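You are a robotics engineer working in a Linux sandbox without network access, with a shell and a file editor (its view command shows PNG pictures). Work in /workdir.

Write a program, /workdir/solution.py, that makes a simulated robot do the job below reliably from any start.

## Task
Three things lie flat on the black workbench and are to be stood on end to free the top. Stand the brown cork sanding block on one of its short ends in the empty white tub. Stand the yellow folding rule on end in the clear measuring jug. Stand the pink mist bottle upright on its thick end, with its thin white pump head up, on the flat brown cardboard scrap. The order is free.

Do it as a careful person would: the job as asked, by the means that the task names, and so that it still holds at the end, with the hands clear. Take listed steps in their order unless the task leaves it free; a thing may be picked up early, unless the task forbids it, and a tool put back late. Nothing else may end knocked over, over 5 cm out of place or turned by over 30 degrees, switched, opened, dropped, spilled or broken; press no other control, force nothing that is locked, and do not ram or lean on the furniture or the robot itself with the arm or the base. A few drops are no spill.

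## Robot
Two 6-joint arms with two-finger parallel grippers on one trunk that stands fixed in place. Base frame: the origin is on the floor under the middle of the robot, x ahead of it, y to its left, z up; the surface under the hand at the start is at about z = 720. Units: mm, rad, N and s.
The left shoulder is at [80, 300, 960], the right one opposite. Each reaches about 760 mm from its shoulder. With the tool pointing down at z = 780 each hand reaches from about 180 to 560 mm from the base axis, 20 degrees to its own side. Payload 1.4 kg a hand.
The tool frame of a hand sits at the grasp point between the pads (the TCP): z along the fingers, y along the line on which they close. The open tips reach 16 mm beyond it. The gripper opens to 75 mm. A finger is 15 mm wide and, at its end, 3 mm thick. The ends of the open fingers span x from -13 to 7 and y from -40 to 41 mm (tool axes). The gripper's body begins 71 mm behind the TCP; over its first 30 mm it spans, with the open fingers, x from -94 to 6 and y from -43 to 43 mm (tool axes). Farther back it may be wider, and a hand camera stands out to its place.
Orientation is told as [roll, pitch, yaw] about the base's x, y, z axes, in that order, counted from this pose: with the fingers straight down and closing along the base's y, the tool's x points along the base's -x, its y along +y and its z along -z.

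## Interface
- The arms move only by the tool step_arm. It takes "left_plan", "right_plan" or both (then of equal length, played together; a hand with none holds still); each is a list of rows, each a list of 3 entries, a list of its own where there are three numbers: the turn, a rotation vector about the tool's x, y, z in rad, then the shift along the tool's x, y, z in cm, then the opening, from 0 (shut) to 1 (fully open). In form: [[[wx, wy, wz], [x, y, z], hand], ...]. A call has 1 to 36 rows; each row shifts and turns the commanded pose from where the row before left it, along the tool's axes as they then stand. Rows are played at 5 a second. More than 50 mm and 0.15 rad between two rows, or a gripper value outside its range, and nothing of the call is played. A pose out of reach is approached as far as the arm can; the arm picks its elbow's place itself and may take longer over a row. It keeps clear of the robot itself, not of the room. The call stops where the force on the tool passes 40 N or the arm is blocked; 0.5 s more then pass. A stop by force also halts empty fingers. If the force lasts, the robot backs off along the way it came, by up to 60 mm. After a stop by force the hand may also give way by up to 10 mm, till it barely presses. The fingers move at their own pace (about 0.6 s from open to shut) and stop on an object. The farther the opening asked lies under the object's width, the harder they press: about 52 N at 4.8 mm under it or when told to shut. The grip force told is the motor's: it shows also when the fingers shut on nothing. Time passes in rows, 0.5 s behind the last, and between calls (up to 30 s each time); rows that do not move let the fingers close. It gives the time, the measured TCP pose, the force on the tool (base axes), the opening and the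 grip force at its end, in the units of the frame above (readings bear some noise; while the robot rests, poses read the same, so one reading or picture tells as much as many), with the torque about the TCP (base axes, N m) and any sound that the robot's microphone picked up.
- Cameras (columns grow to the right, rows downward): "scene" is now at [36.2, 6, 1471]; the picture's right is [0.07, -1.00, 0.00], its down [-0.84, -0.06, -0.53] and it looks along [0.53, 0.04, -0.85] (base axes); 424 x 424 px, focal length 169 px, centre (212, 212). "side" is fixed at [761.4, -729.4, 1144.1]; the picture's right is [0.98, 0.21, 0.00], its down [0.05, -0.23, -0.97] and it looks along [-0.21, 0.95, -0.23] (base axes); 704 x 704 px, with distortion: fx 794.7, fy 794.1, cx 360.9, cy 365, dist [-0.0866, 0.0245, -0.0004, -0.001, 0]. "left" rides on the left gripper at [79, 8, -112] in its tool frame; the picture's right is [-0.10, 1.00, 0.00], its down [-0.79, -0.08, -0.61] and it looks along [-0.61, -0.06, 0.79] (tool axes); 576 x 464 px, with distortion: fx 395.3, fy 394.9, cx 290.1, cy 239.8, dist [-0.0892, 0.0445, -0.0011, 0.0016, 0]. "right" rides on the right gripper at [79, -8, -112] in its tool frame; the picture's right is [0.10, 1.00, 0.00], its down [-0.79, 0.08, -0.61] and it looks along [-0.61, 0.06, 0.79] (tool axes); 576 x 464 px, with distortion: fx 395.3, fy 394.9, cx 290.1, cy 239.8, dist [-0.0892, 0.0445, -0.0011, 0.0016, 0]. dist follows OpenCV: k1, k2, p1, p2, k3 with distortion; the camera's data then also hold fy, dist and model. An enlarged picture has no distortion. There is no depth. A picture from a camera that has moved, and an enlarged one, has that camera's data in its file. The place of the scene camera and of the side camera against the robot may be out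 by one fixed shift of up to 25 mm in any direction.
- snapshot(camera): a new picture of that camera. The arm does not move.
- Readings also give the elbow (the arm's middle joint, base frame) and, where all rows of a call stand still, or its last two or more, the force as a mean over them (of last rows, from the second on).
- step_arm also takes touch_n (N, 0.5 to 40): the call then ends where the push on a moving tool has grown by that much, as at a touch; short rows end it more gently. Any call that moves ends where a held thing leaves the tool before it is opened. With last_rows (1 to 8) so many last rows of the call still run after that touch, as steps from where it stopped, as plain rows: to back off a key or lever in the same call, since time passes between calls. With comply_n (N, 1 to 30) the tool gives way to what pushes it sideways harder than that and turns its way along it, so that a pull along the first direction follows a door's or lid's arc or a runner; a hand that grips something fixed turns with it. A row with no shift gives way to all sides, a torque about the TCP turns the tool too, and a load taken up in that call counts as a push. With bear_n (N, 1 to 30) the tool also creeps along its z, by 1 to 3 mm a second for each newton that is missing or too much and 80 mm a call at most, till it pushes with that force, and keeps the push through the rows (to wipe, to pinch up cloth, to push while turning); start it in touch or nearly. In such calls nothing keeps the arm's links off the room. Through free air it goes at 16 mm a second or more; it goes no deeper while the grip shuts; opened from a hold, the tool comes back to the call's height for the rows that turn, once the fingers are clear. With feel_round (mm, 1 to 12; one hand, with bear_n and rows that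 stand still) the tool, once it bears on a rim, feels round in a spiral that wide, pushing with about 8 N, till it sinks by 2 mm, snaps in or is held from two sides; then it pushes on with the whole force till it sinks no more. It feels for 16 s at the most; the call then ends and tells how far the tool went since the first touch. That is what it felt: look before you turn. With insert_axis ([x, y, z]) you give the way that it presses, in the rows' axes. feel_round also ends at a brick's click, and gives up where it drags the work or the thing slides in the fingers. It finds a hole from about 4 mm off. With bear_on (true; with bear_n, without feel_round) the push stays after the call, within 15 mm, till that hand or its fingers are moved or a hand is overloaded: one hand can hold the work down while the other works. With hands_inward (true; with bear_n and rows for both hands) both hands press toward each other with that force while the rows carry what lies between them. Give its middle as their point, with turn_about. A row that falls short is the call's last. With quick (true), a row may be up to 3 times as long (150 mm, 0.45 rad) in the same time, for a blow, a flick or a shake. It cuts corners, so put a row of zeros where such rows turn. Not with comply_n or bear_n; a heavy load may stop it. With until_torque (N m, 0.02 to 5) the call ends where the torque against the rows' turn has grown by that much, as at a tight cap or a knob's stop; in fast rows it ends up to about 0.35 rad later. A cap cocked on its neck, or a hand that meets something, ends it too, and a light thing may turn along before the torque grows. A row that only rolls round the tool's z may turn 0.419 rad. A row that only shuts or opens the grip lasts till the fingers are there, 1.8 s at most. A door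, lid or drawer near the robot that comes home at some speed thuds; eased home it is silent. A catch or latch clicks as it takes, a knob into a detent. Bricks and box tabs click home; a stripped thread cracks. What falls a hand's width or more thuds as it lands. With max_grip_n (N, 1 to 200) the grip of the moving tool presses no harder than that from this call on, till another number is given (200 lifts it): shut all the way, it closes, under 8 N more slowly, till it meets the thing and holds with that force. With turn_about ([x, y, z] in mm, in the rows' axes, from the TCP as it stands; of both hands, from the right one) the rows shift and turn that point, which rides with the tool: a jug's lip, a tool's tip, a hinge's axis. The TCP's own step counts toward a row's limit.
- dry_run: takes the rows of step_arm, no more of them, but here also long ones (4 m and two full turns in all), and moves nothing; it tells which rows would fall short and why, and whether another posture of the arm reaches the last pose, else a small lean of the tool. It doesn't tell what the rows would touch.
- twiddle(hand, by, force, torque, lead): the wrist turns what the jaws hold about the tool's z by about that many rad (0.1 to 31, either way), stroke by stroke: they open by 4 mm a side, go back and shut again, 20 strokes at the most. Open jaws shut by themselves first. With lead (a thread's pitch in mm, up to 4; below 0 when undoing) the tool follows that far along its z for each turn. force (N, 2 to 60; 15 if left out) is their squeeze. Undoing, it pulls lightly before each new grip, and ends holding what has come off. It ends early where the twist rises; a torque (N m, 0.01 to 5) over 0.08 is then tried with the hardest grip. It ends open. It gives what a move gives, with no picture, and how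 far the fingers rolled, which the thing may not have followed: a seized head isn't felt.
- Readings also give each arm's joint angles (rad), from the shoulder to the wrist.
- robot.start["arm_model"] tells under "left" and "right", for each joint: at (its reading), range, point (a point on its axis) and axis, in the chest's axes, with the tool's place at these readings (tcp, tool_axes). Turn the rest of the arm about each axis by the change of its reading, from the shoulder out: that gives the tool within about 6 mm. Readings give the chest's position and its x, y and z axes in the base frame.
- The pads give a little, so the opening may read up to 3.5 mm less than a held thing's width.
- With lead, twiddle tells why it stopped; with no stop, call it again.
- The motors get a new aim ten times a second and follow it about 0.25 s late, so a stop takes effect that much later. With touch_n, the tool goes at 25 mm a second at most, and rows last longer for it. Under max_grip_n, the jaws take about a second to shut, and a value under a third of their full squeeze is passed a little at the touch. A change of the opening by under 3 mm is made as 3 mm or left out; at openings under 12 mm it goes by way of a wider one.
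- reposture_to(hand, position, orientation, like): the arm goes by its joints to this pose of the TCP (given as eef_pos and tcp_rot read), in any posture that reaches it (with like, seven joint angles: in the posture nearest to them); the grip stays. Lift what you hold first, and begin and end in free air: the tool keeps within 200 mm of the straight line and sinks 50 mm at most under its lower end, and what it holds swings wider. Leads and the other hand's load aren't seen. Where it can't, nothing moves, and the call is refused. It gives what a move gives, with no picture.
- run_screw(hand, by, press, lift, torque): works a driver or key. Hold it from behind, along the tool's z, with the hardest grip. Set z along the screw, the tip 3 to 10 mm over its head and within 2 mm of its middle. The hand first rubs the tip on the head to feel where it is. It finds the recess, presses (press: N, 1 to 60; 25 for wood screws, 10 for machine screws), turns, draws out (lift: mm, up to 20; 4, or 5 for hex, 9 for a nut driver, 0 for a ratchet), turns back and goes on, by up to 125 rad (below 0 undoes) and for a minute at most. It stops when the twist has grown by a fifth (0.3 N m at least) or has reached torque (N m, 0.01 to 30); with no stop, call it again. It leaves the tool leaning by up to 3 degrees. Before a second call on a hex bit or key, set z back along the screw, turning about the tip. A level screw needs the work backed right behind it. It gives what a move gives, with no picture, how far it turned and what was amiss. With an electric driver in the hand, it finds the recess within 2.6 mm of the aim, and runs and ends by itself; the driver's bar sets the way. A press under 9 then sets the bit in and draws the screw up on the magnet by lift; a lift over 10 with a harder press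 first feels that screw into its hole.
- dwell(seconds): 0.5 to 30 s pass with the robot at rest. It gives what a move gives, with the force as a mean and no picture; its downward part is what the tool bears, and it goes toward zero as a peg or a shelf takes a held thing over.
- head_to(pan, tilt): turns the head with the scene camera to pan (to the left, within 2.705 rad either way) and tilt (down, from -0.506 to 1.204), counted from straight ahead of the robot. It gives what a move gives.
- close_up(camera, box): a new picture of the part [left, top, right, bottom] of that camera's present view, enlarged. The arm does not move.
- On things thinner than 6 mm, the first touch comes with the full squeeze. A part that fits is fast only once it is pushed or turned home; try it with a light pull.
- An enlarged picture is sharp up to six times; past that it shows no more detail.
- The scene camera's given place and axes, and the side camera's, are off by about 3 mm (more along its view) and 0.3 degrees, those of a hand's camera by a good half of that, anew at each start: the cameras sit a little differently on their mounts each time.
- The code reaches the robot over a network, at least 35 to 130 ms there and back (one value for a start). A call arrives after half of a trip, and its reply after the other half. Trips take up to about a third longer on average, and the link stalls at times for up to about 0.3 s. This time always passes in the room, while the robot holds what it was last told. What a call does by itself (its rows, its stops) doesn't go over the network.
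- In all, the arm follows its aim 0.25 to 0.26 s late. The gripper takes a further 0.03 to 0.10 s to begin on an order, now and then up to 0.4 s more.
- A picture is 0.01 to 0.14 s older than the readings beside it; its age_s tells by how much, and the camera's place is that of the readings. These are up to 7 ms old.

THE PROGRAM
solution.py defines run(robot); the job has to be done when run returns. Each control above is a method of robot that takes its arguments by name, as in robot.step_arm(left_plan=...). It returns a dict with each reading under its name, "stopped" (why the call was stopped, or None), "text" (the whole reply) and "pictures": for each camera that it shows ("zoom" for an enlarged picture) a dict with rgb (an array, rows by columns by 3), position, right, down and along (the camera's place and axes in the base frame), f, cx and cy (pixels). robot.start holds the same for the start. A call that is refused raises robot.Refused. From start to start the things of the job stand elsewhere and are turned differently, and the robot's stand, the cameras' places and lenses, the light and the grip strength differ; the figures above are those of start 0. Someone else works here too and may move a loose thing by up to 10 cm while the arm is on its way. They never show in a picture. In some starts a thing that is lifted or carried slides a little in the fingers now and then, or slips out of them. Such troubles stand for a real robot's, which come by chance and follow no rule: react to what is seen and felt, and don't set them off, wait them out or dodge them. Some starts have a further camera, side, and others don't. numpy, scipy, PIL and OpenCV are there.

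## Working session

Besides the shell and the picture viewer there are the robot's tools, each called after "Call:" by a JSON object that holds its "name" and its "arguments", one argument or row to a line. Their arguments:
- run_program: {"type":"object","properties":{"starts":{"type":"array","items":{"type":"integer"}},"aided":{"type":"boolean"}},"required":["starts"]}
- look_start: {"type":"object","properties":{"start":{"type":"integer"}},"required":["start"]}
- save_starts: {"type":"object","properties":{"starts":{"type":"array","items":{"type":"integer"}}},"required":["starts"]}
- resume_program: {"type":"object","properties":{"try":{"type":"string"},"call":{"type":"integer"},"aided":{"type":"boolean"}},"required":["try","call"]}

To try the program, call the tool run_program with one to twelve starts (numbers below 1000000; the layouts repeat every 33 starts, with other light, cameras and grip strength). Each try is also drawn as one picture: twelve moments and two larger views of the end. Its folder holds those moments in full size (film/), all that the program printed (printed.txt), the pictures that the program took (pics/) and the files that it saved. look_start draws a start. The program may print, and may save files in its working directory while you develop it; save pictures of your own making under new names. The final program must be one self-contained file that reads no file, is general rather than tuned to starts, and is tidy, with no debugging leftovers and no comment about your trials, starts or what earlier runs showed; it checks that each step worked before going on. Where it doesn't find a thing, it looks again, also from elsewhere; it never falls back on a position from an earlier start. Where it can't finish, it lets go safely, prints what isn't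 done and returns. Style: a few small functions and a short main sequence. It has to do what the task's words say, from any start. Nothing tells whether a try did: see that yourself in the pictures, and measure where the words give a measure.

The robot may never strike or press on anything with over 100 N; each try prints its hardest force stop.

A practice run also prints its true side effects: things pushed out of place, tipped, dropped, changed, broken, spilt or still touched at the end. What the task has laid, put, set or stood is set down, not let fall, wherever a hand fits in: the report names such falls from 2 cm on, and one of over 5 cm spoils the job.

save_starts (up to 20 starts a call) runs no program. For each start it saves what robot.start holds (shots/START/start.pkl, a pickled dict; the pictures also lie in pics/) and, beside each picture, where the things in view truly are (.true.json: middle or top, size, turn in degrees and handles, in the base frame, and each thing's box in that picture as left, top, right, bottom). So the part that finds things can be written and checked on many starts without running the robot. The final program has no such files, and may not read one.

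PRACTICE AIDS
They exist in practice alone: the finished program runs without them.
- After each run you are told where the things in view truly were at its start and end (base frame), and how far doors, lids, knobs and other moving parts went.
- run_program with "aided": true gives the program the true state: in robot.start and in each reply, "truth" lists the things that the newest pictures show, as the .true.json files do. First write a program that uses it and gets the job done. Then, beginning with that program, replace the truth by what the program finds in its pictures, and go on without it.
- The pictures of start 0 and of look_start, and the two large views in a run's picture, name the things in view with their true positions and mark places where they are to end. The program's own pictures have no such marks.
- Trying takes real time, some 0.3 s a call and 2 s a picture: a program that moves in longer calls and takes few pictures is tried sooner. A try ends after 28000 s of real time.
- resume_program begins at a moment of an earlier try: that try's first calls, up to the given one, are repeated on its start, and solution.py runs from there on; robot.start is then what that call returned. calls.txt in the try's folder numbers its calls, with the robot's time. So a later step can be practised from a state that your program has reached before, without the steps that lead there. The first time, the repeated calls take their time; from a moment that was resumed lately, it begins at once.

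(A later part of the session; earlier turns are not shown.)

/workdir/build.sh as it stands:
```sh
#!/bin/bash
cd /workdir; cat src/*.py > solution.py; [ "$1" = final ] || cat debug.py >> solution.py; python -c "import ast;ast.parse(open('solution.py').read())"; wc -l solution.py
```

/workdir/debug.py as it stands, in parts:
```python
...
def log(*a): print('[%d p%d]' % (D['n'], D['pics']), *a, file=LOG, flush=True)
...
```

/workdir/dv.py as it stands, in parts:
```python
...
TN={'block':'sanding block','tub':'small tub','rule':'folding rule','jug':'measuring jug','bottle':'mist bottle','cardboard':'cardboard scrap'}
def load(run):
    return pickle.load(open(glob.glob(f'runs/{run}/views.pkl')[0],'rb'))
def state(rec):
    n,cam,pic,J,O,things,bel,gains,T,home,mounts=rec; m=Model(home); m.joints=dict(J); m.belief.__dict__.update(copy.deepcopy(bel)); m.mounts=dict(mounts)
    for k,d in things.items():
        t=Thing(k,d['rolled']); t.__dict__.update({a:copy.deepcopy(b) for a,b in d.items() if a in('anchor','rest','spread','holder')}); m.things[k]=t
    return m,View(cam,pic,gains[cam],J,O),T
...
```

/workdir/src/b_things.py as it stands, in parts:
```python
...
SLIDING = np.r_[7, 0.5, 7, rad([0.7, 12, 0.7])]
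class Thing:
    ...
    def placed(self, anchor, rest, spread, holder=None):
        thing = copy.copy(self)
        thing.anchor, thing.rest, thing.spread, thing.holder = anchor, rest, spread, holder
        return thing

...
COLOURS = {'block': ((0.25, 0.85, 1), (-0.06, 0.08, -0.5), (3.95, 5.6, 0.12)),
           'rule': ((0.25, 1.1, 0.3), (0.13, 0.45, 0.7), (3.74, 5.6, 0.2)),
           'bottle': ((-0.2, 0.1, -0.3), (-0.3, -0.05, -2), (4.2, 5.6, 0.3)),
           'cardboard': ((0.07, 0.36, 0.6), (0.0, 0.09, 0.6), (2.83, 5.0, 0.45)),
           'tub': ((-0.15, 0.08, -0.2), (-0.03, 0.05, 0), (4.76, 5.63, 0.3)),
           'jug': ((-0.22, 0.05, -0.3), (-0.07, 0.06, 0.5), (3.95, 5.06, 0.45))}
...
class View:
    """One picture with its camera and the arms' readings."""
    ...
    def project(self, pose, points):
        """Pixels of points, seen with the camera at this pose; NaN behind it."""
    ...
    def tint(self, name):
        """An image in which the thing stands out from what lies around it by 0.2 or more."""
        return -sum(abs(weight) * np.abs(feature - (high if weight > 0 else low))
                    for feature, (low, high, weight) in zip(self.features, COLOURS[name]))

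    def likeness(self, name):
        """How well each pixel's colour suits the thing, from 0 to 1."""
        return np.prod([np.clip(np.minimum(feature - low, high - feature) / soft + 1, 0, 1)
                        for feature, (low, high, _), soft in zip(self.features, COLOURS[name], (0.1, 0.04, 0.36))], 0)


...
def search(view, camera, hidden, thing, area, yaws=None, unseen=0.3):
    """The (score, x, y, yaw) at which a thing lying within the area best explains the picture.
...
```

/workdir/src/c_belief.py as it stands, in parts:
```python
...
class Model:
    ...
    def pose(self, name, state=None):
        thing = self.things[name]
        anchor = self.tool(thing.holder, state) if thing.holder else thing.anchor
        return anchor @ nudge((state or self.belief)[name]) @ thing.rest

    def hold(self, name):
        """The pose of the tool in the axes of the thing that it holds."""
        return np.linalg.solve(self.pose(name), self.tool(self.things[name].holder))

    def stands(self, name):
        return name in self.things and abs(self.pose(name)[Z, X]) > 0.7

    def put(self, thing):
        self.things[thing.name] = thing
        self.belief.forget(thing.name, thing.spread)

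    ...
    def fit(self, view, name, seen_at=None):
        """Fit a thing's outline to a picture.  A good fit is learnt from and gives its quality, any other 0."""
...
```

View /workdir/m.png

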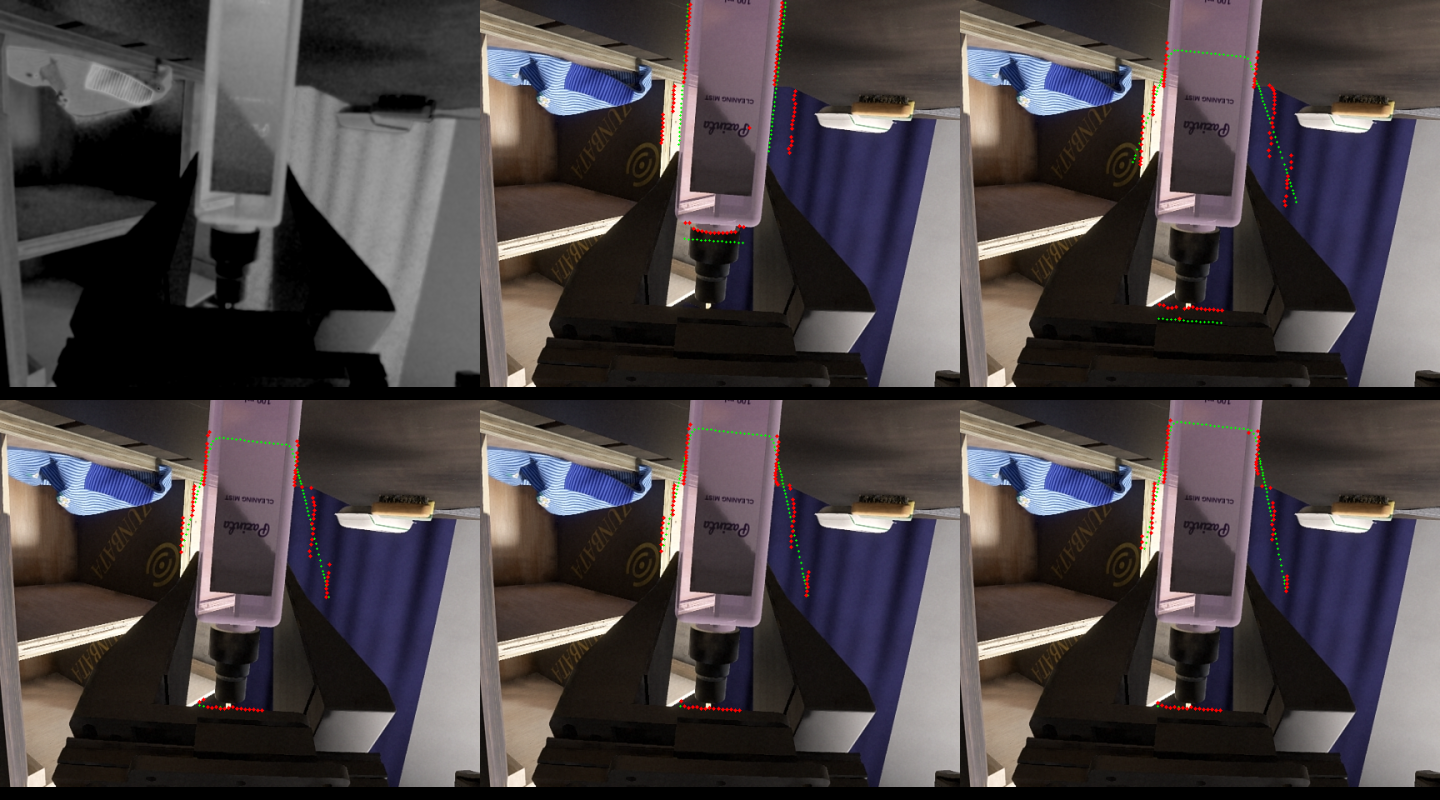

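```bash
cd /workdir; cat > t_reg.py <<'EOF'
import dv
from dv import *
tint0=View.tint
variants={'fold':tint0,'like.15':lambda s,n:tint0(s,n)+0.15*s.likeness(n),'like.3':lambda s,n:tint0(s,n)+0.3*s.likeness(n)}
R={}
for run in sys.argv[1:]:
  for i,rec in enumerate(load(run)):
    m0,v,T=state(rec)
    if v.camera!='scene' and v.camera not in m0.mounts: continue
    for n,t in m0.things.items():
        if v.camera=='scene' and not t.holder and i%4: continue
        out=[]
        for k,f in variants.items():
            View.tint=f; m=copy.deepcopy(m0)
            if t.holder: m.put(t.placed(None,np.linalg.inv(m.hold(n)),np.maximum(SLIDING,t.spread),t.holder))
            q=m.fit(v,n); P=m.pose(n); e=np.linalg.norm(P[:3,3]+{'jug':15,'bottle':-2}.get(n,0)*P[:3,0]-T[TN[n]]['centre'])
            out.append((m.quality,q>0,e))
            if not m.quality and k=='fold': break
        if len(out)==len(variants): R.setdefault((n,'scene' if v.camera=='scene' else 'hand','held' if t.holder else 'stand' if m0.stands(n) else 'lie'),[]).append(out)
np.set_printoptions(precision=2)
for k in sorted(R): a=np.array(R[k],float); print(k,len(a),'q',a[...,0].mean(0),'ok',a[...,1].mean(0),'err',a[...,2].mean(0))
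EOF
time python t_reg.py 013_start100 013_start103
```

```text
('block', 'hand', 'held') 8 q [0.98 0.98 0.98] ok [1. 1. 1.] err [3.49 3.58 3.58]
('block', 'hand', 'lie') 20 q [0.97 0.98 0.97] ok [1. 1. 1.] err [1.95 1.95 1.95]
('block', 'hand', 'stand') 1 q [0.62 0.65 0.65] ok [1. 1. 1.] err [2.71 2.73 2.73]
('block', 'scene', 'held') 8 q [0.98 0.98 0.97] ok [1. 1. 1.] err [3.69 3.74 3.76]
('block', 'scene', 'lie') 6 q [1. 1. 1.] ok [1. 1. 1.] err [1.66 1.66 1.66]
('block', 'scene', 'stand') 10 q [0.94 0.94 0.96] ok [1. 1. 1.] err [4.72 4.73 4.72]
('bottle', 'hand', 'held') 6 q [0.85 0.95 0.94] ok [0.83 1.   1.  ] err [3.83 3.48 3.5 ]
('bottle', 'hand', 'lie') 15 q [0.96 0.96 0.96] ok [1. 1. 1.] err [1.8  1.81 1.81]
('bottle', 'scene', 'held') 2 q [0.96 0.99 0.99] ok [1. 1. 1.] err [1.97 1.72 1.72]
('bottle', 'scene', 'lie') 22 q [0.98 0.98 0.98] ok [1. 1. 1.] err [1.19 1.19 1.19]
('cardboard', 'hand', 'lie') 6 q [0.94 0.92 0.92] ok [1.   0.83 0.83] err [1.72 1.73 1.73]
('cardboard', 'scene', 'lie') 22 q [1. 1. 1.] ok [1. 1. 1.] err [1.7 1.7 1.7]
('jug', 'hand', 'lie') 11 q [0.78 0.8  0.81] ok [0.91 0.91 0.91] err [2.45 2.45 2.45]
('jug', 'scene', 'lie') 32 q [0.87 0.86 0.85] ok [1. 1. 1.] err [2.07 2.08 2.08]
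('rule', 'hand', 'held') 7 q [0.97 0.97 0.97] ok [1. 1. 1.] err [5.15 5.15 5.16]
('rule', 'hand', 'lie') 17 q [0.97 0.98 0.98] ok [1. 1. 1.] err [1.74 1.78 1.77]
('rule', 'scene', 'held') 17 q [0.88 0.9  0.91] ok [1. 1. 1.] err [3.84 3.71 3.93]
('rule', 'scene', 'lie') 18 q [0.94 0.88 0.84] ok [1.   1.   0.89] err [3.67 3.67 3.7 ]
('rule', 'scene', 'stand') 8 q [0.83 0.8  0.79] ok [1. 1. 1.] err [3.3  2.88 2.88]
('tub', 'hand', 'lie') 19 q [0.95 0.96 0.94] ok [1. 1. 1.] err [1.83 1.86 1.86]
('tub', 'scene', 'lie') 22 q [1.   1.   0.99] ok [1. 1. 1.] err [1.33 1.33 1.33]
real	0m44.131s
user	0m44.136s
sys	0m0.140s
```

```bash
cd /workdir; python - <<'EOF'
s=open('t_reg.py').read()
i=s.index('variants='); j=s.index('R={}')
s=s[:i]+'''def steep(k):
    def f(self,name):
        o=0
        for feature,(low,high,w),kk in zip(self.features,COLOURS[name],k):
            b=w*(feature-(high if w>0 else low)); o=o+np.minimum(b,-kk*b)
        return o
    return f
variants={'fold':tint0,'a':steep((3,3,3)),'b':steep((3,3,0))}
'''+s[j:]
open('t_reg.py','w').write(s)
EOF
time python t_reg.py 013_start100 013_start103
```

```text
('block', 'hand', 'held') 8 q [0.98 0.98 0.98] ok [1. 1. 1.] err [3.49 3.51 3.51]
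('block', 'hand', 'lie') 20 q [0.97 0.97 0.97] ok [1. 1. 1.] err [1.95 1.95 1.95]
('block', 'hand', 'stand') 1 q [0.62 0.62 0.62] ok [1. 1. 1.] err [2.71 2.71 2.71]
('block', 'scene', 'held') 8 q [0.98 0.98 0.98] ok [1. 1. 1.] err [3.69 3.8  3.8 ]
('block', 'scene', 'lie') 6 q [1. 1. 1.] ok [1. 1. 1.] err [1.66 1.66 1.66]
('block', 'scene', 'stand') 10 q [0.94 0.94 0.94] ok [1. 1. 1.] err [4.72 4.72 4.72]
('bottle', 'hand', 'held') 6 q [0.85 0.95 0.95] ok [0.83 1.   1.  ] err [3.83 3.52 3.52]
('bottle', 'hand', 'lie') 15 q [0.96 0.96 0.96] ok [1. 1. 1.] err [1.8 1.8 1.8]
('bottle', 'scene', 'held') 2 q [0.96 0.96 0.96] ok [1. 1. 1.] err [1.97 1.97 1.97]
('bottle', 'scene', 'lie') 22 q [0.98 0.98 0.98] ok [1. 1. 1.] err [1.19 1.19 1.19]
('cardboard', 'hand', 'lie') 6 q [0.94 0.83 0.83] ok [1.   0.83 0.83] err [1.72 1.73 1.73]
('cardboard', 'scene', 'lie') 22 q [1. 1. 1.] ok [1. 1. 1.] err [1.7 1.7 1.7]
('jug', 'hand', 'lie') 11 q [0.78 0.78 0.78] ok [0.91 0.91 0.91] err [2.45 2.45 2.45]
('jug', 'scene', 'lie') 32 q [0.87 0.87 0.87] ok [1. 1. 1.] err [2.07 2.07 2.07]
('rule', 'hand', 'held') 7 q [0.97 0.97 0.97] ok [1. 1. 1.] err [5.15 5.15 5.15]
('rule', 'hand', 'lie') 17 q [0.97 0.97 0.97] ok [1. 1. 1.] err [1.74 1.74 1.74]
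('rule', 'scene', 'held') 17 q [0.88 0.88 0.88] ok [1. 1. 1.] err [3.84 3.84 3.84]
('rule', 'scene', 'lie') 18 q [0.94 0.94 0.94] ok [1. 1. 1.] err [3.67 3.67 3.67]
('rule', 'scene', 'stand') 8 q [0.83 0.83 0.83] ok [1. 1. 1.] err [3.3 3.3 3.3]
('tub', 'hand', 'lie') 19 q [0.95 0.95 0.95] ok [1. 1. 1.] err [1.83 1.83 1.83]
('tub', 'scene', 'lie') 22 q [1. 1. 1.] ok [1. 1. 1.] err [1.33 1.33 1.33]
real	0m43.543s
user	0m43.474s
sys	0m0.187s
```

```bash
cd /workdir; cat > t_cb.py <<'EOF'
from dv import *
np.set_printoptions(precision=2)
for f in sorted(glob.glob('runs/01[0-9]_*/views.pkl')):
    out={}
    for rec in pickle.load(open(f,'rb')):
        n,cam,pic,J,O,things,bel,gains,T=rec[:9]
        if TN['cardboard'] not in T or 'bottle' in things and things['bottle'].get('holder'): continue
        v=View(cam,pic,gains[cam],J,O); uv=v.project(v.pose,np.array([T[TN['cardboard']]['centre']],float))[0]
        if np.isfinite(uv).all() and 20<uv[0]<v.shape[1]-20 and 20<uv[1]<(v.shape[0]-20 if cam=='scene' else 180):
            c,r=uv.astype(int); out.setdefault(cam,[]).append([np.median(x[r-5:r+5,c-5:c+5]) for x in v.features])
    print(f[5:17],{k:(len(x),np.median(x,0)) for k,x in out.items()})
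EOF
python t_cb.py
```

```text
010_start32/ {'scene': (39, array([0.26, 0.03, 4.08], dtype=float32)), 'left': (2, array([0.25, 0.03, 3.92], dtype=float32))}
010_start5/v {'scene': (23, array([0.21, 0.03, 4.61], dtype=float32)), 'left': (1, array([0.25, 0.01, 4.5 ], dtype=float32))}
010_start9/v {'scene': (45, array([0.3 , 0.03, 3.75], dtype=float32)), 'left': (1, array([0.34, 0.01, 3.67], dtype=float32))}
011_start13/ {'scene': (59, array([0.2 , 0.02, 4.28], dtype=float32)), 'left': (2, array([0.18, 0.03, 4.37], dtype=float32))}
011_start17/ {'scene': (42, array([0.23, 0.02, 3.91], dtype=float32)), 'left': (6, array([0.33, 0.01, 2.92], dtype=float32))}
011_start18/ {'scene': (33, array([0.25, 0.03, 4.  ], dtype=float32)), 'left': (1, array([0.18, 0.03, 4.14], dtype=float32))}
011_start20/ {'scene': (44, array([0.27, 0.03, 3.89], dtype=float32)), 'left': (2, array([0.19, 0.03, 4.44], dtype=float32))}
011_start21/ {'scene': (13, array([0.23, 0.01, 4.12], dtype=float32)), 'left': (2, array([0.15, 0.03, 4.47], dtype=float32))}
011_start22/ {'scene': (26, array([0.25, 0.02, 4.41], dtype=float32))}
011_start30/ {'scene': (37, array([0.21, 0.02, 4.46], dtype=float32)), 'left': (4, array([0.16, 0.03, 4.51], dtype=float32))}
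011_start6/v {'scene': (37, array([0.25, 0.03, 4.18], dtype=float32)), 'left': (2, array([0.17, 0.03, 4.56], dtype=float32))}
012_start17/ {'scene': (12, array([0.23, 0.02, 3.91], dtype=float32)), 'left': (4, array([0.21, 0.03, 4.04], dtype=float32))}
012_start5/v {'scene': (6, array([0.21, 0.03, 4.65], dtype=float32)), 'left': (3, array([0.24, 0.01, 4.37], dtype=float32))}
012_start6/v {'scene': (12, array([0.25, 0.03, 4.18], dtype=float32)), 'left': (4, array([0.18, 0.03, 4.38], dtype=float32))}
012_start9/v {'scene': (12, array([0.31, 0.03, 3.72], dtype=float32)), 'left': (3, array([0.35, 0.01, 3.46], dtype=float32))}
013_start100 {'scene': (23, array([0.23, 0.02, 4.13], dtype=float32))}
013_start103 {'scene': (54, array([0.24, 0.03, 4.6 ], dtype=float32)), 'left': (3, array([0.22, 0.05, 4.5 ], dtype=float32))}
```

```bash
cd /workdir; python - <<'EOF'
f='src/b_things.py'
s=open(f).read()
a=s[s.index("        return -sum(abs(weight)"):s.index("\n    def likeness")]
s=s.replace(a,'''        beyond = [weight * (feature - (high if weight > 0 else low))
                  for feature, (low, high, weight) in zip(self.features, COLOURS[name])]
        return sum(np.minimum(value, -3 * value) for value in beyond)
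''')
s=s.replace("(0.07, 0.36, 0.6), (0.0, 0.09, 0.6), (2.83, 5.0, 0.45)","(0.07, 0.4, 0.6), (0.0, 0.09, 0.6), (2.83, 5.1, 0.45)")
open(f,'w').write(s)
EOF
cat > lg.py <<'EOF'
# condensed log
import sys,re,glob
for f in sorted(sum((glob.glob(f'runs/{a}*/log.txt') for a in sys.argv[1:]),[])):
    print('=====',f.split('/')[1]); miss=[]
    for l in open(f):
        l=re.sub(r' +',' ',l.rstrip()).replace('[ ','[')
        if ' glide ' in l: miss.append(float(re.search(r'miss \[(.*?)\]',l).group(1).split()[1])); continue
        if ' try ' in l or 'slit' in l or 'calib' in l or 'carry end' in l: continue
        if ' track ' in l and ' seen ' in l and float(re.search(r'q([\d.]+)',l).group(1))>0.7: continue
        if ' fit ' in l and ' ok ' in l: continue
        if ' grip ' in l: l+=' ymiss %s'%miss[-4:]
        if 'descend' in l: l=re.sub(r' xy .* F \[.*?\]','',l)
        if 'END' in l: l=l.replace('sanding ','').replace('small ','').replace('folding ','').replace('measuring ','').replace('mist ','').replace(' scrap','').replace('.0','').replace("'",'')
        print(l)
EOF
./build.sh
```

```text
1292 solution.py
```

Call:
{"name": "run_program", "arguments": {
  "starts": [13,18,20,21,30,22],
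  "aided": true
}}

```text
start 13: the program ran to its end; ended at 18 s after 10 calls; force stops 0; side effects: none; picture: runs/014_start13/film.png
truly, at the start (base frame, mm): sanding block middle [607.0, 35.0, 735.0], turned 27.0 degrees; small tub middle [769.0, -64.0, 770.0], turned 124.0 degrees; folding rule middle [655.0, 375.0, 737.0], turned -110.0 degrees; measuring jug middle [793.0, 154.0, 792.0], turned 167.0 degrees; mist bottle middle [450.0, -4.0, 737.0], turned 0.0 degrees; cardboard scrap middle [487.0, 159.0, 722.0], turned -176.0 degrees; lid middle [545.0, -390.0, 768.0], turned -90.0 degrees; waxing sponge middle [550.0, -290.0, 735.0]; body butter jar middle [545.0, -390.0, 745.0], turned -90.0 degrees; lid middle [545.0, -500.0, 864.0], turned -90.0 degrees; tin of wax middle [555.0, -180.0, 740.0], turned -90.0 degrees; hair spray can middle [545.0, -500.0, 797.0], turned -90.0 degrees; mist button middle [450.0, -86.0, 737.0], slid to -0.0 (shut 0.0, open 5.0); comb middle [635.0, -290.0, 722.0], turned -85.0 degrees; pump head middle [450.0, -18.0, 737.0], turned 0.0 degrees; lid middle [635.0, -515.0, 794.0], turned -90.0 degrees
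truly, at the end (base frame, mm): sanding block middle [607.0, 35.0, 735.0], turned 27.0 degrees; small tub middle [769.0, -64.0, 770.0], turned 124.0 degrees; folding rule middle [655.0, 375.0, 737.0], turned -110.0 degrees; measuring jug middle [793.0, 154.0, 792.0], turned 167.0 degrees; mist bottle middle [450.0, -4.0, 737.0], turned 0.0 degrees; cardboard scrap middle [487.0, 159.0, 722.0], turned -176.0 degrees; tin of wax middle [555.0, -180.0, 740.0], turned -90.0 degrees; spray cleaner trigger middle [725.0, -200.0, 900.0], turned to -0.0 degrees (shut 0.0, open 20.0); spray cleaner middle [730.0, -230.0, 832.0], turned -80.0 degrees; waxing sponge middle [550.0, -290.0, 735.0]; comb middle [635.0, -290.0, 722.0], turned -85.0 degrees; lid middle [545.0, -390.0, 768.0], turned -90.0 degrees; body butter jar middle [545.0, -390.0, 745.0], turned -90.0 degrees; wood chip middle [905.0, -175.0, 722.0], turned 40.0 degrees
truly, parts that move: mist button slides from 0 (shut) to 5 (open) mm: -0 at the start, -0 to -0 on the way, -0 at the end; spray cleaner trigger turns from 0 (shut) to 20 (open) degrees: -0 at the start, -0 to -0 on the way, -0 at the end
take_stock: the left arm has no free way
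Traceback (most recent call last):
  File "solution.py", line 1288, in run
    try: _run(Spy(robot))
         ~~~~^^^^^^^^^^^^
  File "solution.py", line 1202, in run
    elif not attempt(advance, cell, name):
             ~~~~~~~^^^^^^^^^^^^^^^^^^^^^
  File "solution.py", line 1166, in attempt
    step(*arguments)
    ~~~~^^^^^^^^^^^^
  File "solution.py", line 1175, in advance
    plan = approach(cell, name)
  File "solution.py", line 1036, in approach
    news = [*track_all(model, cell.bench_views()).values(), model.track(view, name)]
                                                            ~~~~~~~~~~~^^^^^^^^^^^^
  File "solution.py", line 1222, in g
    r = f(*a, **k)
  File "solution.py", line 562, in track
    camera, hidden = self.camera(view), self.hidden(view, NAMES if close else [name])
                     ~~~~~~~~~~~^^^^^^
  File "solution.py", line 452, in camera
    return self.arm(view.camera, state).tool(view.joints[view.camera]) @ self.mounts[view.camera]
                                                                         ~~~~~~~~~~~^^^^^^^^^^^^^
KeyError: 'right'

start 18: the program ran to its end; ended at 330 s after 269 calls; force stops 0; side effects: none; picture: runs/014_start18/film.png
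truly, at the start (base frame, mm): sanding block middle [569.0, -152.0, 735.0], turned -167.0 degrees; small tub middle [742.0, -147.0, 770.0], turned 46.0 degrees; folding rule middle [677.0, 326.0, 737.0], turned 112.0 degrees; measuring jug middle [669.0, 47.0, 792.0], turned -170.0 degrees; mist bottle middle [400.0, -104.0, 737.0], turned 0.0 degrees; cardboard scrap middle [431.0, 82.0, 722.0], turned -52.0 degrees; tin of wax middle [505.0, -280.0, 740.0], turned -90.0 degrees; mist button middle [400.0, -186.0, 737.0], slid to -0.0 (shut 0.0, open 5.0); waxing sponge middle [500.0, -390.0, 735.0]; pump head middle [400.0, -118.0, 737.0], turned 0.0 degrees; lid middle [495.0, -490.0, 768.0], turned -90.0 degrees; body butter jar middle [495.0, -490.0, 745.0], turned -90.0 degrees; comb middle [585.0, -390.0, 722.0], turned -85.0 degrees; spray cleaner trigger middle [675.0, -300.0, 900.0], turned to -0.0 degrees (shut 0.0, open 20.0); spray cleaner middle [680.0, -330.0, 832.0], turned -80.0 degrees; lid middle [495.0, -600.0, 864.0], turned -90.0 degrees
truly, at the end (base frame, mm): sanding block middle [745.0, -146.0, 779.0], turned 24.0 degrees; small tub middle [742.0, -147.0, 770.0], turned 46.0 degrees; folding rule middle [689.0, 51.0, 841.0], turned -83.0 degrees; measuring jug middle [669.0, 47.0, 792.0], turned -170.0 degrees; mist bottle middle [435.0, 85.0, 778.0], turned 137.0 degrees; cardboard scrap middle [431.0, 82.0, 722.0], turned -52.0 degrees; lid middle [495.0, -600.0, 864.0], turned -90.0 degrees; lid middle [495.0, -490.0, 768.0], turned -90.0 degrees; hair spray can middle [495.0, -600.0, 797.0], turned -90.0 degrees; body butter jar middle [495.0, -490.0, 745.0], turned -90.0 degrees; waxing sponge middle [500.0, -390.0, 735.0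]; small scrubbing brush middle [495.0, 693.0, 737.0], turned 2.0 degrees; tin of wax middle [505.0, -280.0, 740.0], turned -90.0 degrees; lid middle [585.0, -615.0, 794.0], turned -90.0 degrees; oil dropper bottle middle [585.0, -615.0, 760.0], turned -90.0 degrees; comb middle [585.0, -390.0, 722.0], turned -85.0 degrees
truly, parts that move: mist button slides from 0 (shut) to 5 (open) mm: -0 at the start, -0 to -0 on the way, -0 at the end; spray cleaner trigger turns from 0 (shut) to 20 (open) degrees: -0 at the start, -0 to -0 on the way, -0 at the end; plywood drawer slides from 0 (shut) to 190 (open) mm: 0 at the start, 0 to 0 on the way, 0 at the end

start 20: the program ran to its end; ended at 308 s after 244 calls; force stops 0; side effects: none; picture: runs/014_start20/film.png
truly, at the start (base frame, mm): sanding block middle [541.0, -49.0, 735.0], turned 46.0 degrees; small tub middle [741.0, -131.0, 770.0], turned -66.0 degrees; folding rule middle [638.0, 401.0, 737.0], turned -88.0 degrees; measuring jug middle [802.0, 95.0, 792.0], turned -46.0 degrees; mist bottle middle [400.0, -54.0, 737.0], turned 0.0 degrees; cardboard scrap middle [500.0, 169.0, 722.0], turned -101.0 degrees; waxing sponge middle [500.0, -340.0, 735.0]; tin of wax middle [505.0, -230.0, 740.0], turned -90.0 degrees; lid middle [495.0, -440.0, 768.0], turned -90.0 degrees; mist button middle [400.0, -136.0, 737.0], slid to -0.0 (shut 0.0, open 5.0); body butter jar middle [495.0, -440.0, 745.0], turned -90.0 degrees; pump head middle [400.0, -68.0, 737.0], turned 0.0 degrees; comb middle [585.0, -340.0, 722.0], turned -85.0 degrees; lid middle [495.0, -550.0, 864.0], turned -90.0 degrees; hair spray can middle [495.0, -550.0, 797.0], turned -90.0 degrees; spray cleaner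 middle [680.0, -280.0, 832.0], turned -80.0 degrees
truly, at the end (base frame, mm): sanding block middle [744.0, -136.0, 779.0], turned 105.0 degrees; small tub middle [741.0, -131.0, 770.0], turned -66.0 degrees; folding rule middle [797.0, 108.0, 841.0], turned -28.0 degrees; measuring jug middle [802.0, 95.0, 792.0], turned -46.0 degrees; mist bottle middle [502.0, 169.0, 778.0], turned 137.0 degrees; cardboard scrap middle [500.0, 169.0, 722.0], turned -101.0 degrees; lid middle [495.0, -550.0, 864.0], turned -90.0 degrees; hair spray can middle [495.0, -550.0, 797.0], turned -90.0 degrees; lid middle [495.0, -440.0, 768.0], turned -90.0 degrees; body butter jar middle [495.0, -440.0, 745.0], turned -90.0 degrees; waxing sponge middle [500.0, -340.0, 735.0]; lid middle [585.0, -565.0, 794.0], turned -90.0 degrees; oil dropper bottle middle [585.0, -565.0, 760.0], turned -90.0 degrees; mist button middle [502.0, 169.0, 860.0], slid to -0.0 (shut 0.0, open 5.0); small scrubbing brush middle [495.0, 743.0, 737.0], turned 2.0 degrees
truly, parts that move: mist button slides from 0 (shut) to 5 (open) mm: -0 at the start, -0 to -0 on the way, -0 at the end; spray cleaner trigger turns from 0 (shut) to 20 (open) degrees: -0 at the start, -0 to -0 on the way, -0 at the end; plywood drawer slides from 0 (shut) to 190 (open) mm: 0 at the start, 0 to 0 on the way, 0 at the end

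start 21: the program ran to its end; ended at 423 s after 312 calls; force stops 0; side effects: none; picture: runs/014_start21/film.png
truly, at the start (base frame, mm): sanding block middle [586.0, 30.0, 735.0], turned -96.0 degrees; small tub middle [573.0, -103.0, 770.0], turned -6.0 degrees; folding rule middle [651.0, 310.0, 737.0], turned -105.0 degrees; measuring jug middle [720.0, 80.0, 792.0], turned 73.0 degrees; mist bottle middle [400.0, -54.0, 737.0], turned 0.0 degrees; cardboard scrap middle [483.0, 240.0, 722.0], turned 131.0 degrees; waxing sponge middle [500.0, -340.0, 735.0]; tin of wax middle [505.0, -230.0, 740.0], turned -90.0 degrees; lid middle [495.0, -440.0, 768.0], turned -90.0 degrees; mist button middle [400.0, -136.0, 737.0], slid to -0.0 (shut 0.0, open 5.0); body butter jar middle [495.0, -440.0, 745.0], turned -90.0 degrees; pump head middle [400.0, -68.0, 737.0], turned 0.0 degrees; comb middle [585.0, -340.0, 722.0], turned -85.0 degrees; lid middle [495.0, -550.0, 864.0], turned -90.0 degrees; spray cleaner trigger middle [675.0, -250.0, 900.0], turned to -0.0 degrees (shut 0.0, open 20.0); hair spray can middle [495.0, -550.0, 797.0], turned -90.0 degrees
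truly, at the end (base frame, mm): sanding block middle [576.0, -102.0, 779.0], turned 164.0 degrees; small tub middle [573.0, -103.0, 770.0], turned -6.0 degrees; folding rule middle [713.0, 13.0, 841.0], turned 105.0 degrees; measuring jug middle [717.0, 29.0, 792.0], turned 76.0 degrees; mist bottle middle [492.0, 241.0, 778.0], turned 142.0 degrees; cardboard scrap middle [483.0, 240.0, 722.0], turned 131.0 degrees; lid middle [495.0, -550.0, 864.0], turned -90.0 degrees; hair spray can middle [495.0, -550.0, 797.0], turned -90.0 degrees; lid middle [495.0, -440.0, 768.0], turned -90.0 degrees; body butter jar middle [495.0, -440.0, 745.0], turned -90.0 degrees; mist button middle [492.0, 241.0, 860.0], slid to -0.0 (shut 0.0, open 5.0); waxing sponge middle [500.0, -340.0, 735.0]; pump head middle [492.0, 241.0, 792.0], turned 142.0 degrees; lid middle [585.0, -565.0, 794.0], turned -90.0 degrees; oil dropper bottle middle [585.0, -565.0, 760.0], turned -90.0 degrees; small scrubbing brush middle [495.0, 743.0, 737.0], turned 2.0 degrees
truly, parts that move: mist button slides from 0 (shut) to 5 (open) mm: -0 at the start, -0 to -0 on the way, -0 at the end; spray cleaner trigger turns from 0 (shut) to 20 (open) degrees: -0 at the start, -0 to -0 on the way, -0 at the end; plywood drawer slides from 0 (shut) to 190 (open) mm: 0 at the start, 0 to 0 on the way, 0 at the end
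advance: the left arm did not get through (stopped in row 8 (left hand): the held thing left the tool; the commanded pose is now the measured one)
advance: the left arm did not get through (stopped in row 8 (left hand): the held thing left the tool; the commanded pose is now the measured one)
advance: the left arm did not get through (stopped in row 7 (left hand): the held thing left the tool; the commanded pose is now the measured one)

start 30: the program ran to its end; ended at 446 s after 338 calls; force stops 0; side effects: none; picture: runs/014_start30/film.png
truly, at the start (base frame, mm): sanding block middle [584.0, 75.0, 735.0], turned 163.0 degrees; small tub middle [768.0, -82.0, 770.0], turned 3.0 degrees; folding rule middle [676.0, 347.0, 737.0], turned -114.0 degrees; measuring jug middle [785.0, 121.0, 792.0], turned -21.0 degrees; mist bottle middle [450.0, -4.0, 737.0], turned 0.0 degrees; cardboard scrap middle [507.0, 311.0, 722.0], turned 139.0 degrees; lid middle [545.0, -390.0, 768.0], turned -90.0 degrees; waxing sponge middle [550.0, -290.0, 735.0]; body butter jar middle [545.0, -390.0, 745.0], turned -90.0 degrees; lid middle [545.0, -500.0, 864.0], turned -90.0 degrees; tin of wax middle [555.0, -180.0, 740.0], turned -90.0 degrees; hair spray can middle [545.0, -500.0, 797.0], turned -90.0 degrees; mist button middle [450.0, -86.0, 737.0], slid to -0.0 (shut 0.0, open 5.0); comb middle [635.0, -290.0, 722.0], turned -85.0 degrees; pump head middle [450.0, -18.0, 737.0], turned 0.0 degrees; spray cleaner trigger middle [725.0, -200.0, 900.0], turned to -0.0 degrees (shut 0.0, open 20.0)
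truly, at the end (base frame, mm): sanding block middle [784.0, -84.0, 779.0], turned -7.0 degrees; small tub middle [771.0, -84.0, 770.0], turned 2.0 degrees; folding rule middle [781.0, 125.0, 841.0], turned -13.0 degrees; measuring jug middle [785.0, 121.0, 792.0], turned -21.0 degrees; mist bottle middle [517.0, 314.0, 778.0], turned 62.0 degrees; cardboard scrap middle [507.0, 311.0, 722.0], turned 139.0 degrees; lid middle [545.0, -500.0, 864.0], turned -90.0 degrees; mist button middle [517.0, 314.0, 860.0], slid to -0.0 (shut 0.0, open 5.0); pump head middle [517.0, 314.0, 792.0], turned 62.0 degrees; hair spray can middle [545.0, -500.0, 797.0], turned -90.0 degrees; lid middle [545.0, -390.0, 768.0], turned -90.0 degrees; body butter jar middle [545.0, -390.0, 745.0], turned -90.0 degrees
truly, parts that move: mist button slides from 0 (shut) to 5 (open) mm: -0 at the start, -0 to -0 on the way, -0 at the end; spray cleaner trigger turns from 0 (shut) to 20 (open) degrees: -0 at the start, -0 to -0 on the way, -0 at the end; plywood drawer slides from 0 (shut) to 190 (open) mm: 0 at the start, 0 to 0 on the way, 0 at the end
advance: the left arm did not get through (stopped in row 8 (left hand): the held thing left the tool; the commanded pose is now the measured one)
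advance: the left arm did not get through (stopped in row 8 (left hand): the held thing left the tool; the commanded pose is now the measured one)

start 22: the program ran to its end; ended at 386 s after 289 calls; force stops 0; side effects: none; picture: runs/014_start22/film.png
truly, at the start (base frame, mm): sanding block middle [571.0, -6.0, 735.0], turned 82.0 degrees; small tub middle [725.0, -77.0, 770.0], turned -110.0 degrees; folding rule middle [659.0, 230.0, 737.0], turned 112.0 degrees; measuring jug middle [812.0, 118.0, 792.0], turned -92.0 degrees; mist bottle middle [400.0, -4.0, 737.0], turned 0.0 degrees; cardboard scrap middle [494.0, 338.0, 722.0], turned -153.0 degrees; lid middle [495.0, -390.0, 768.0], turned -90.0 degrees; waxing sponge middle [500.0, -290.0, 735.0]; body butter jar middle [495.0, -390.0, 745.0], turned -90.0 degrees; lid middle [495.0, -500.0, 864.0], turned -90.0 degrees; tin of wax middle [505.0, -180.0, 740.0], turned -90.0 degrees; hair spray can middle [495.0, -500.0, 797.0], turned -90.0 degrees; comb middle [585.0, -290.0, 722.0], turned -85.0 degrees; mist button middle [400.0, -86.0, 737.0], slid to -0.0 (shut 0.0, open 5.0); pump head middle [400.0, -18.0, 737.0], turned 0.0 degrees; lid middle [585.0, -515.0, 794.0], turned -90.0 degrees
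truly, at the end (base frame, mm): sanding block middle [727.0, -78.0, 779.0], turned 58.0 degrees; small tub middle [725.0, -77.0, 770.0], turned -110.0 degrees; folding rule middle [810.0, 138.0, 841.0], turned 13.0 degrees; measuring jug middle [812.0, 118.0, 792.0], turned -92.0 degrees; mist bottle middle [499.0, 340.0, 778.0], turned 55.0 degrees; cardboard scrap middle [495.0, 338.0, 722.0], turned -152.0 degrees; lid middle [495.0, -500.0, 864.0], turned -90.0 degrees; hair spray can middle [495.0, -500.0, 797.0], turned -90.0 degrees; mist button middle [499.0, 340.0, 860.0], slid to -0.0 (shut 0.0, open 5.0); pump head middle [499.0, 340.0, 792.0], turned 55.0 degrees; lid middle [495.0, -390.0, 768.0], turned -90.0 degrees; body butter jar middle [495.0, -390.0, 745.0], turned -90.0 degrees; lid middle [585.0, -515.0, 794.0], turned -90.0 degrees; waxing sponge middle [500.0, -290.0, 735.0]; oil dropper bottle middle [585.0, -515.0, 760.0], turned -90.0 degrees
truly, parts that move: mist button slides from 0 (shut) to 5 (open) mm: -0 at the start, -0 to -0 on the way, -0 at the end; spray cleaner trigger turns from 0 (shut) to 20 (open) degrees: -0 at the start, -0 to -0 on the way, -0 at the end; plywood drawer slides from 0 (shut) to 190 (open) mm: 0 at the start, 0 to 0 on the way, 0 at the end
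advance: the block is not under the hand
```

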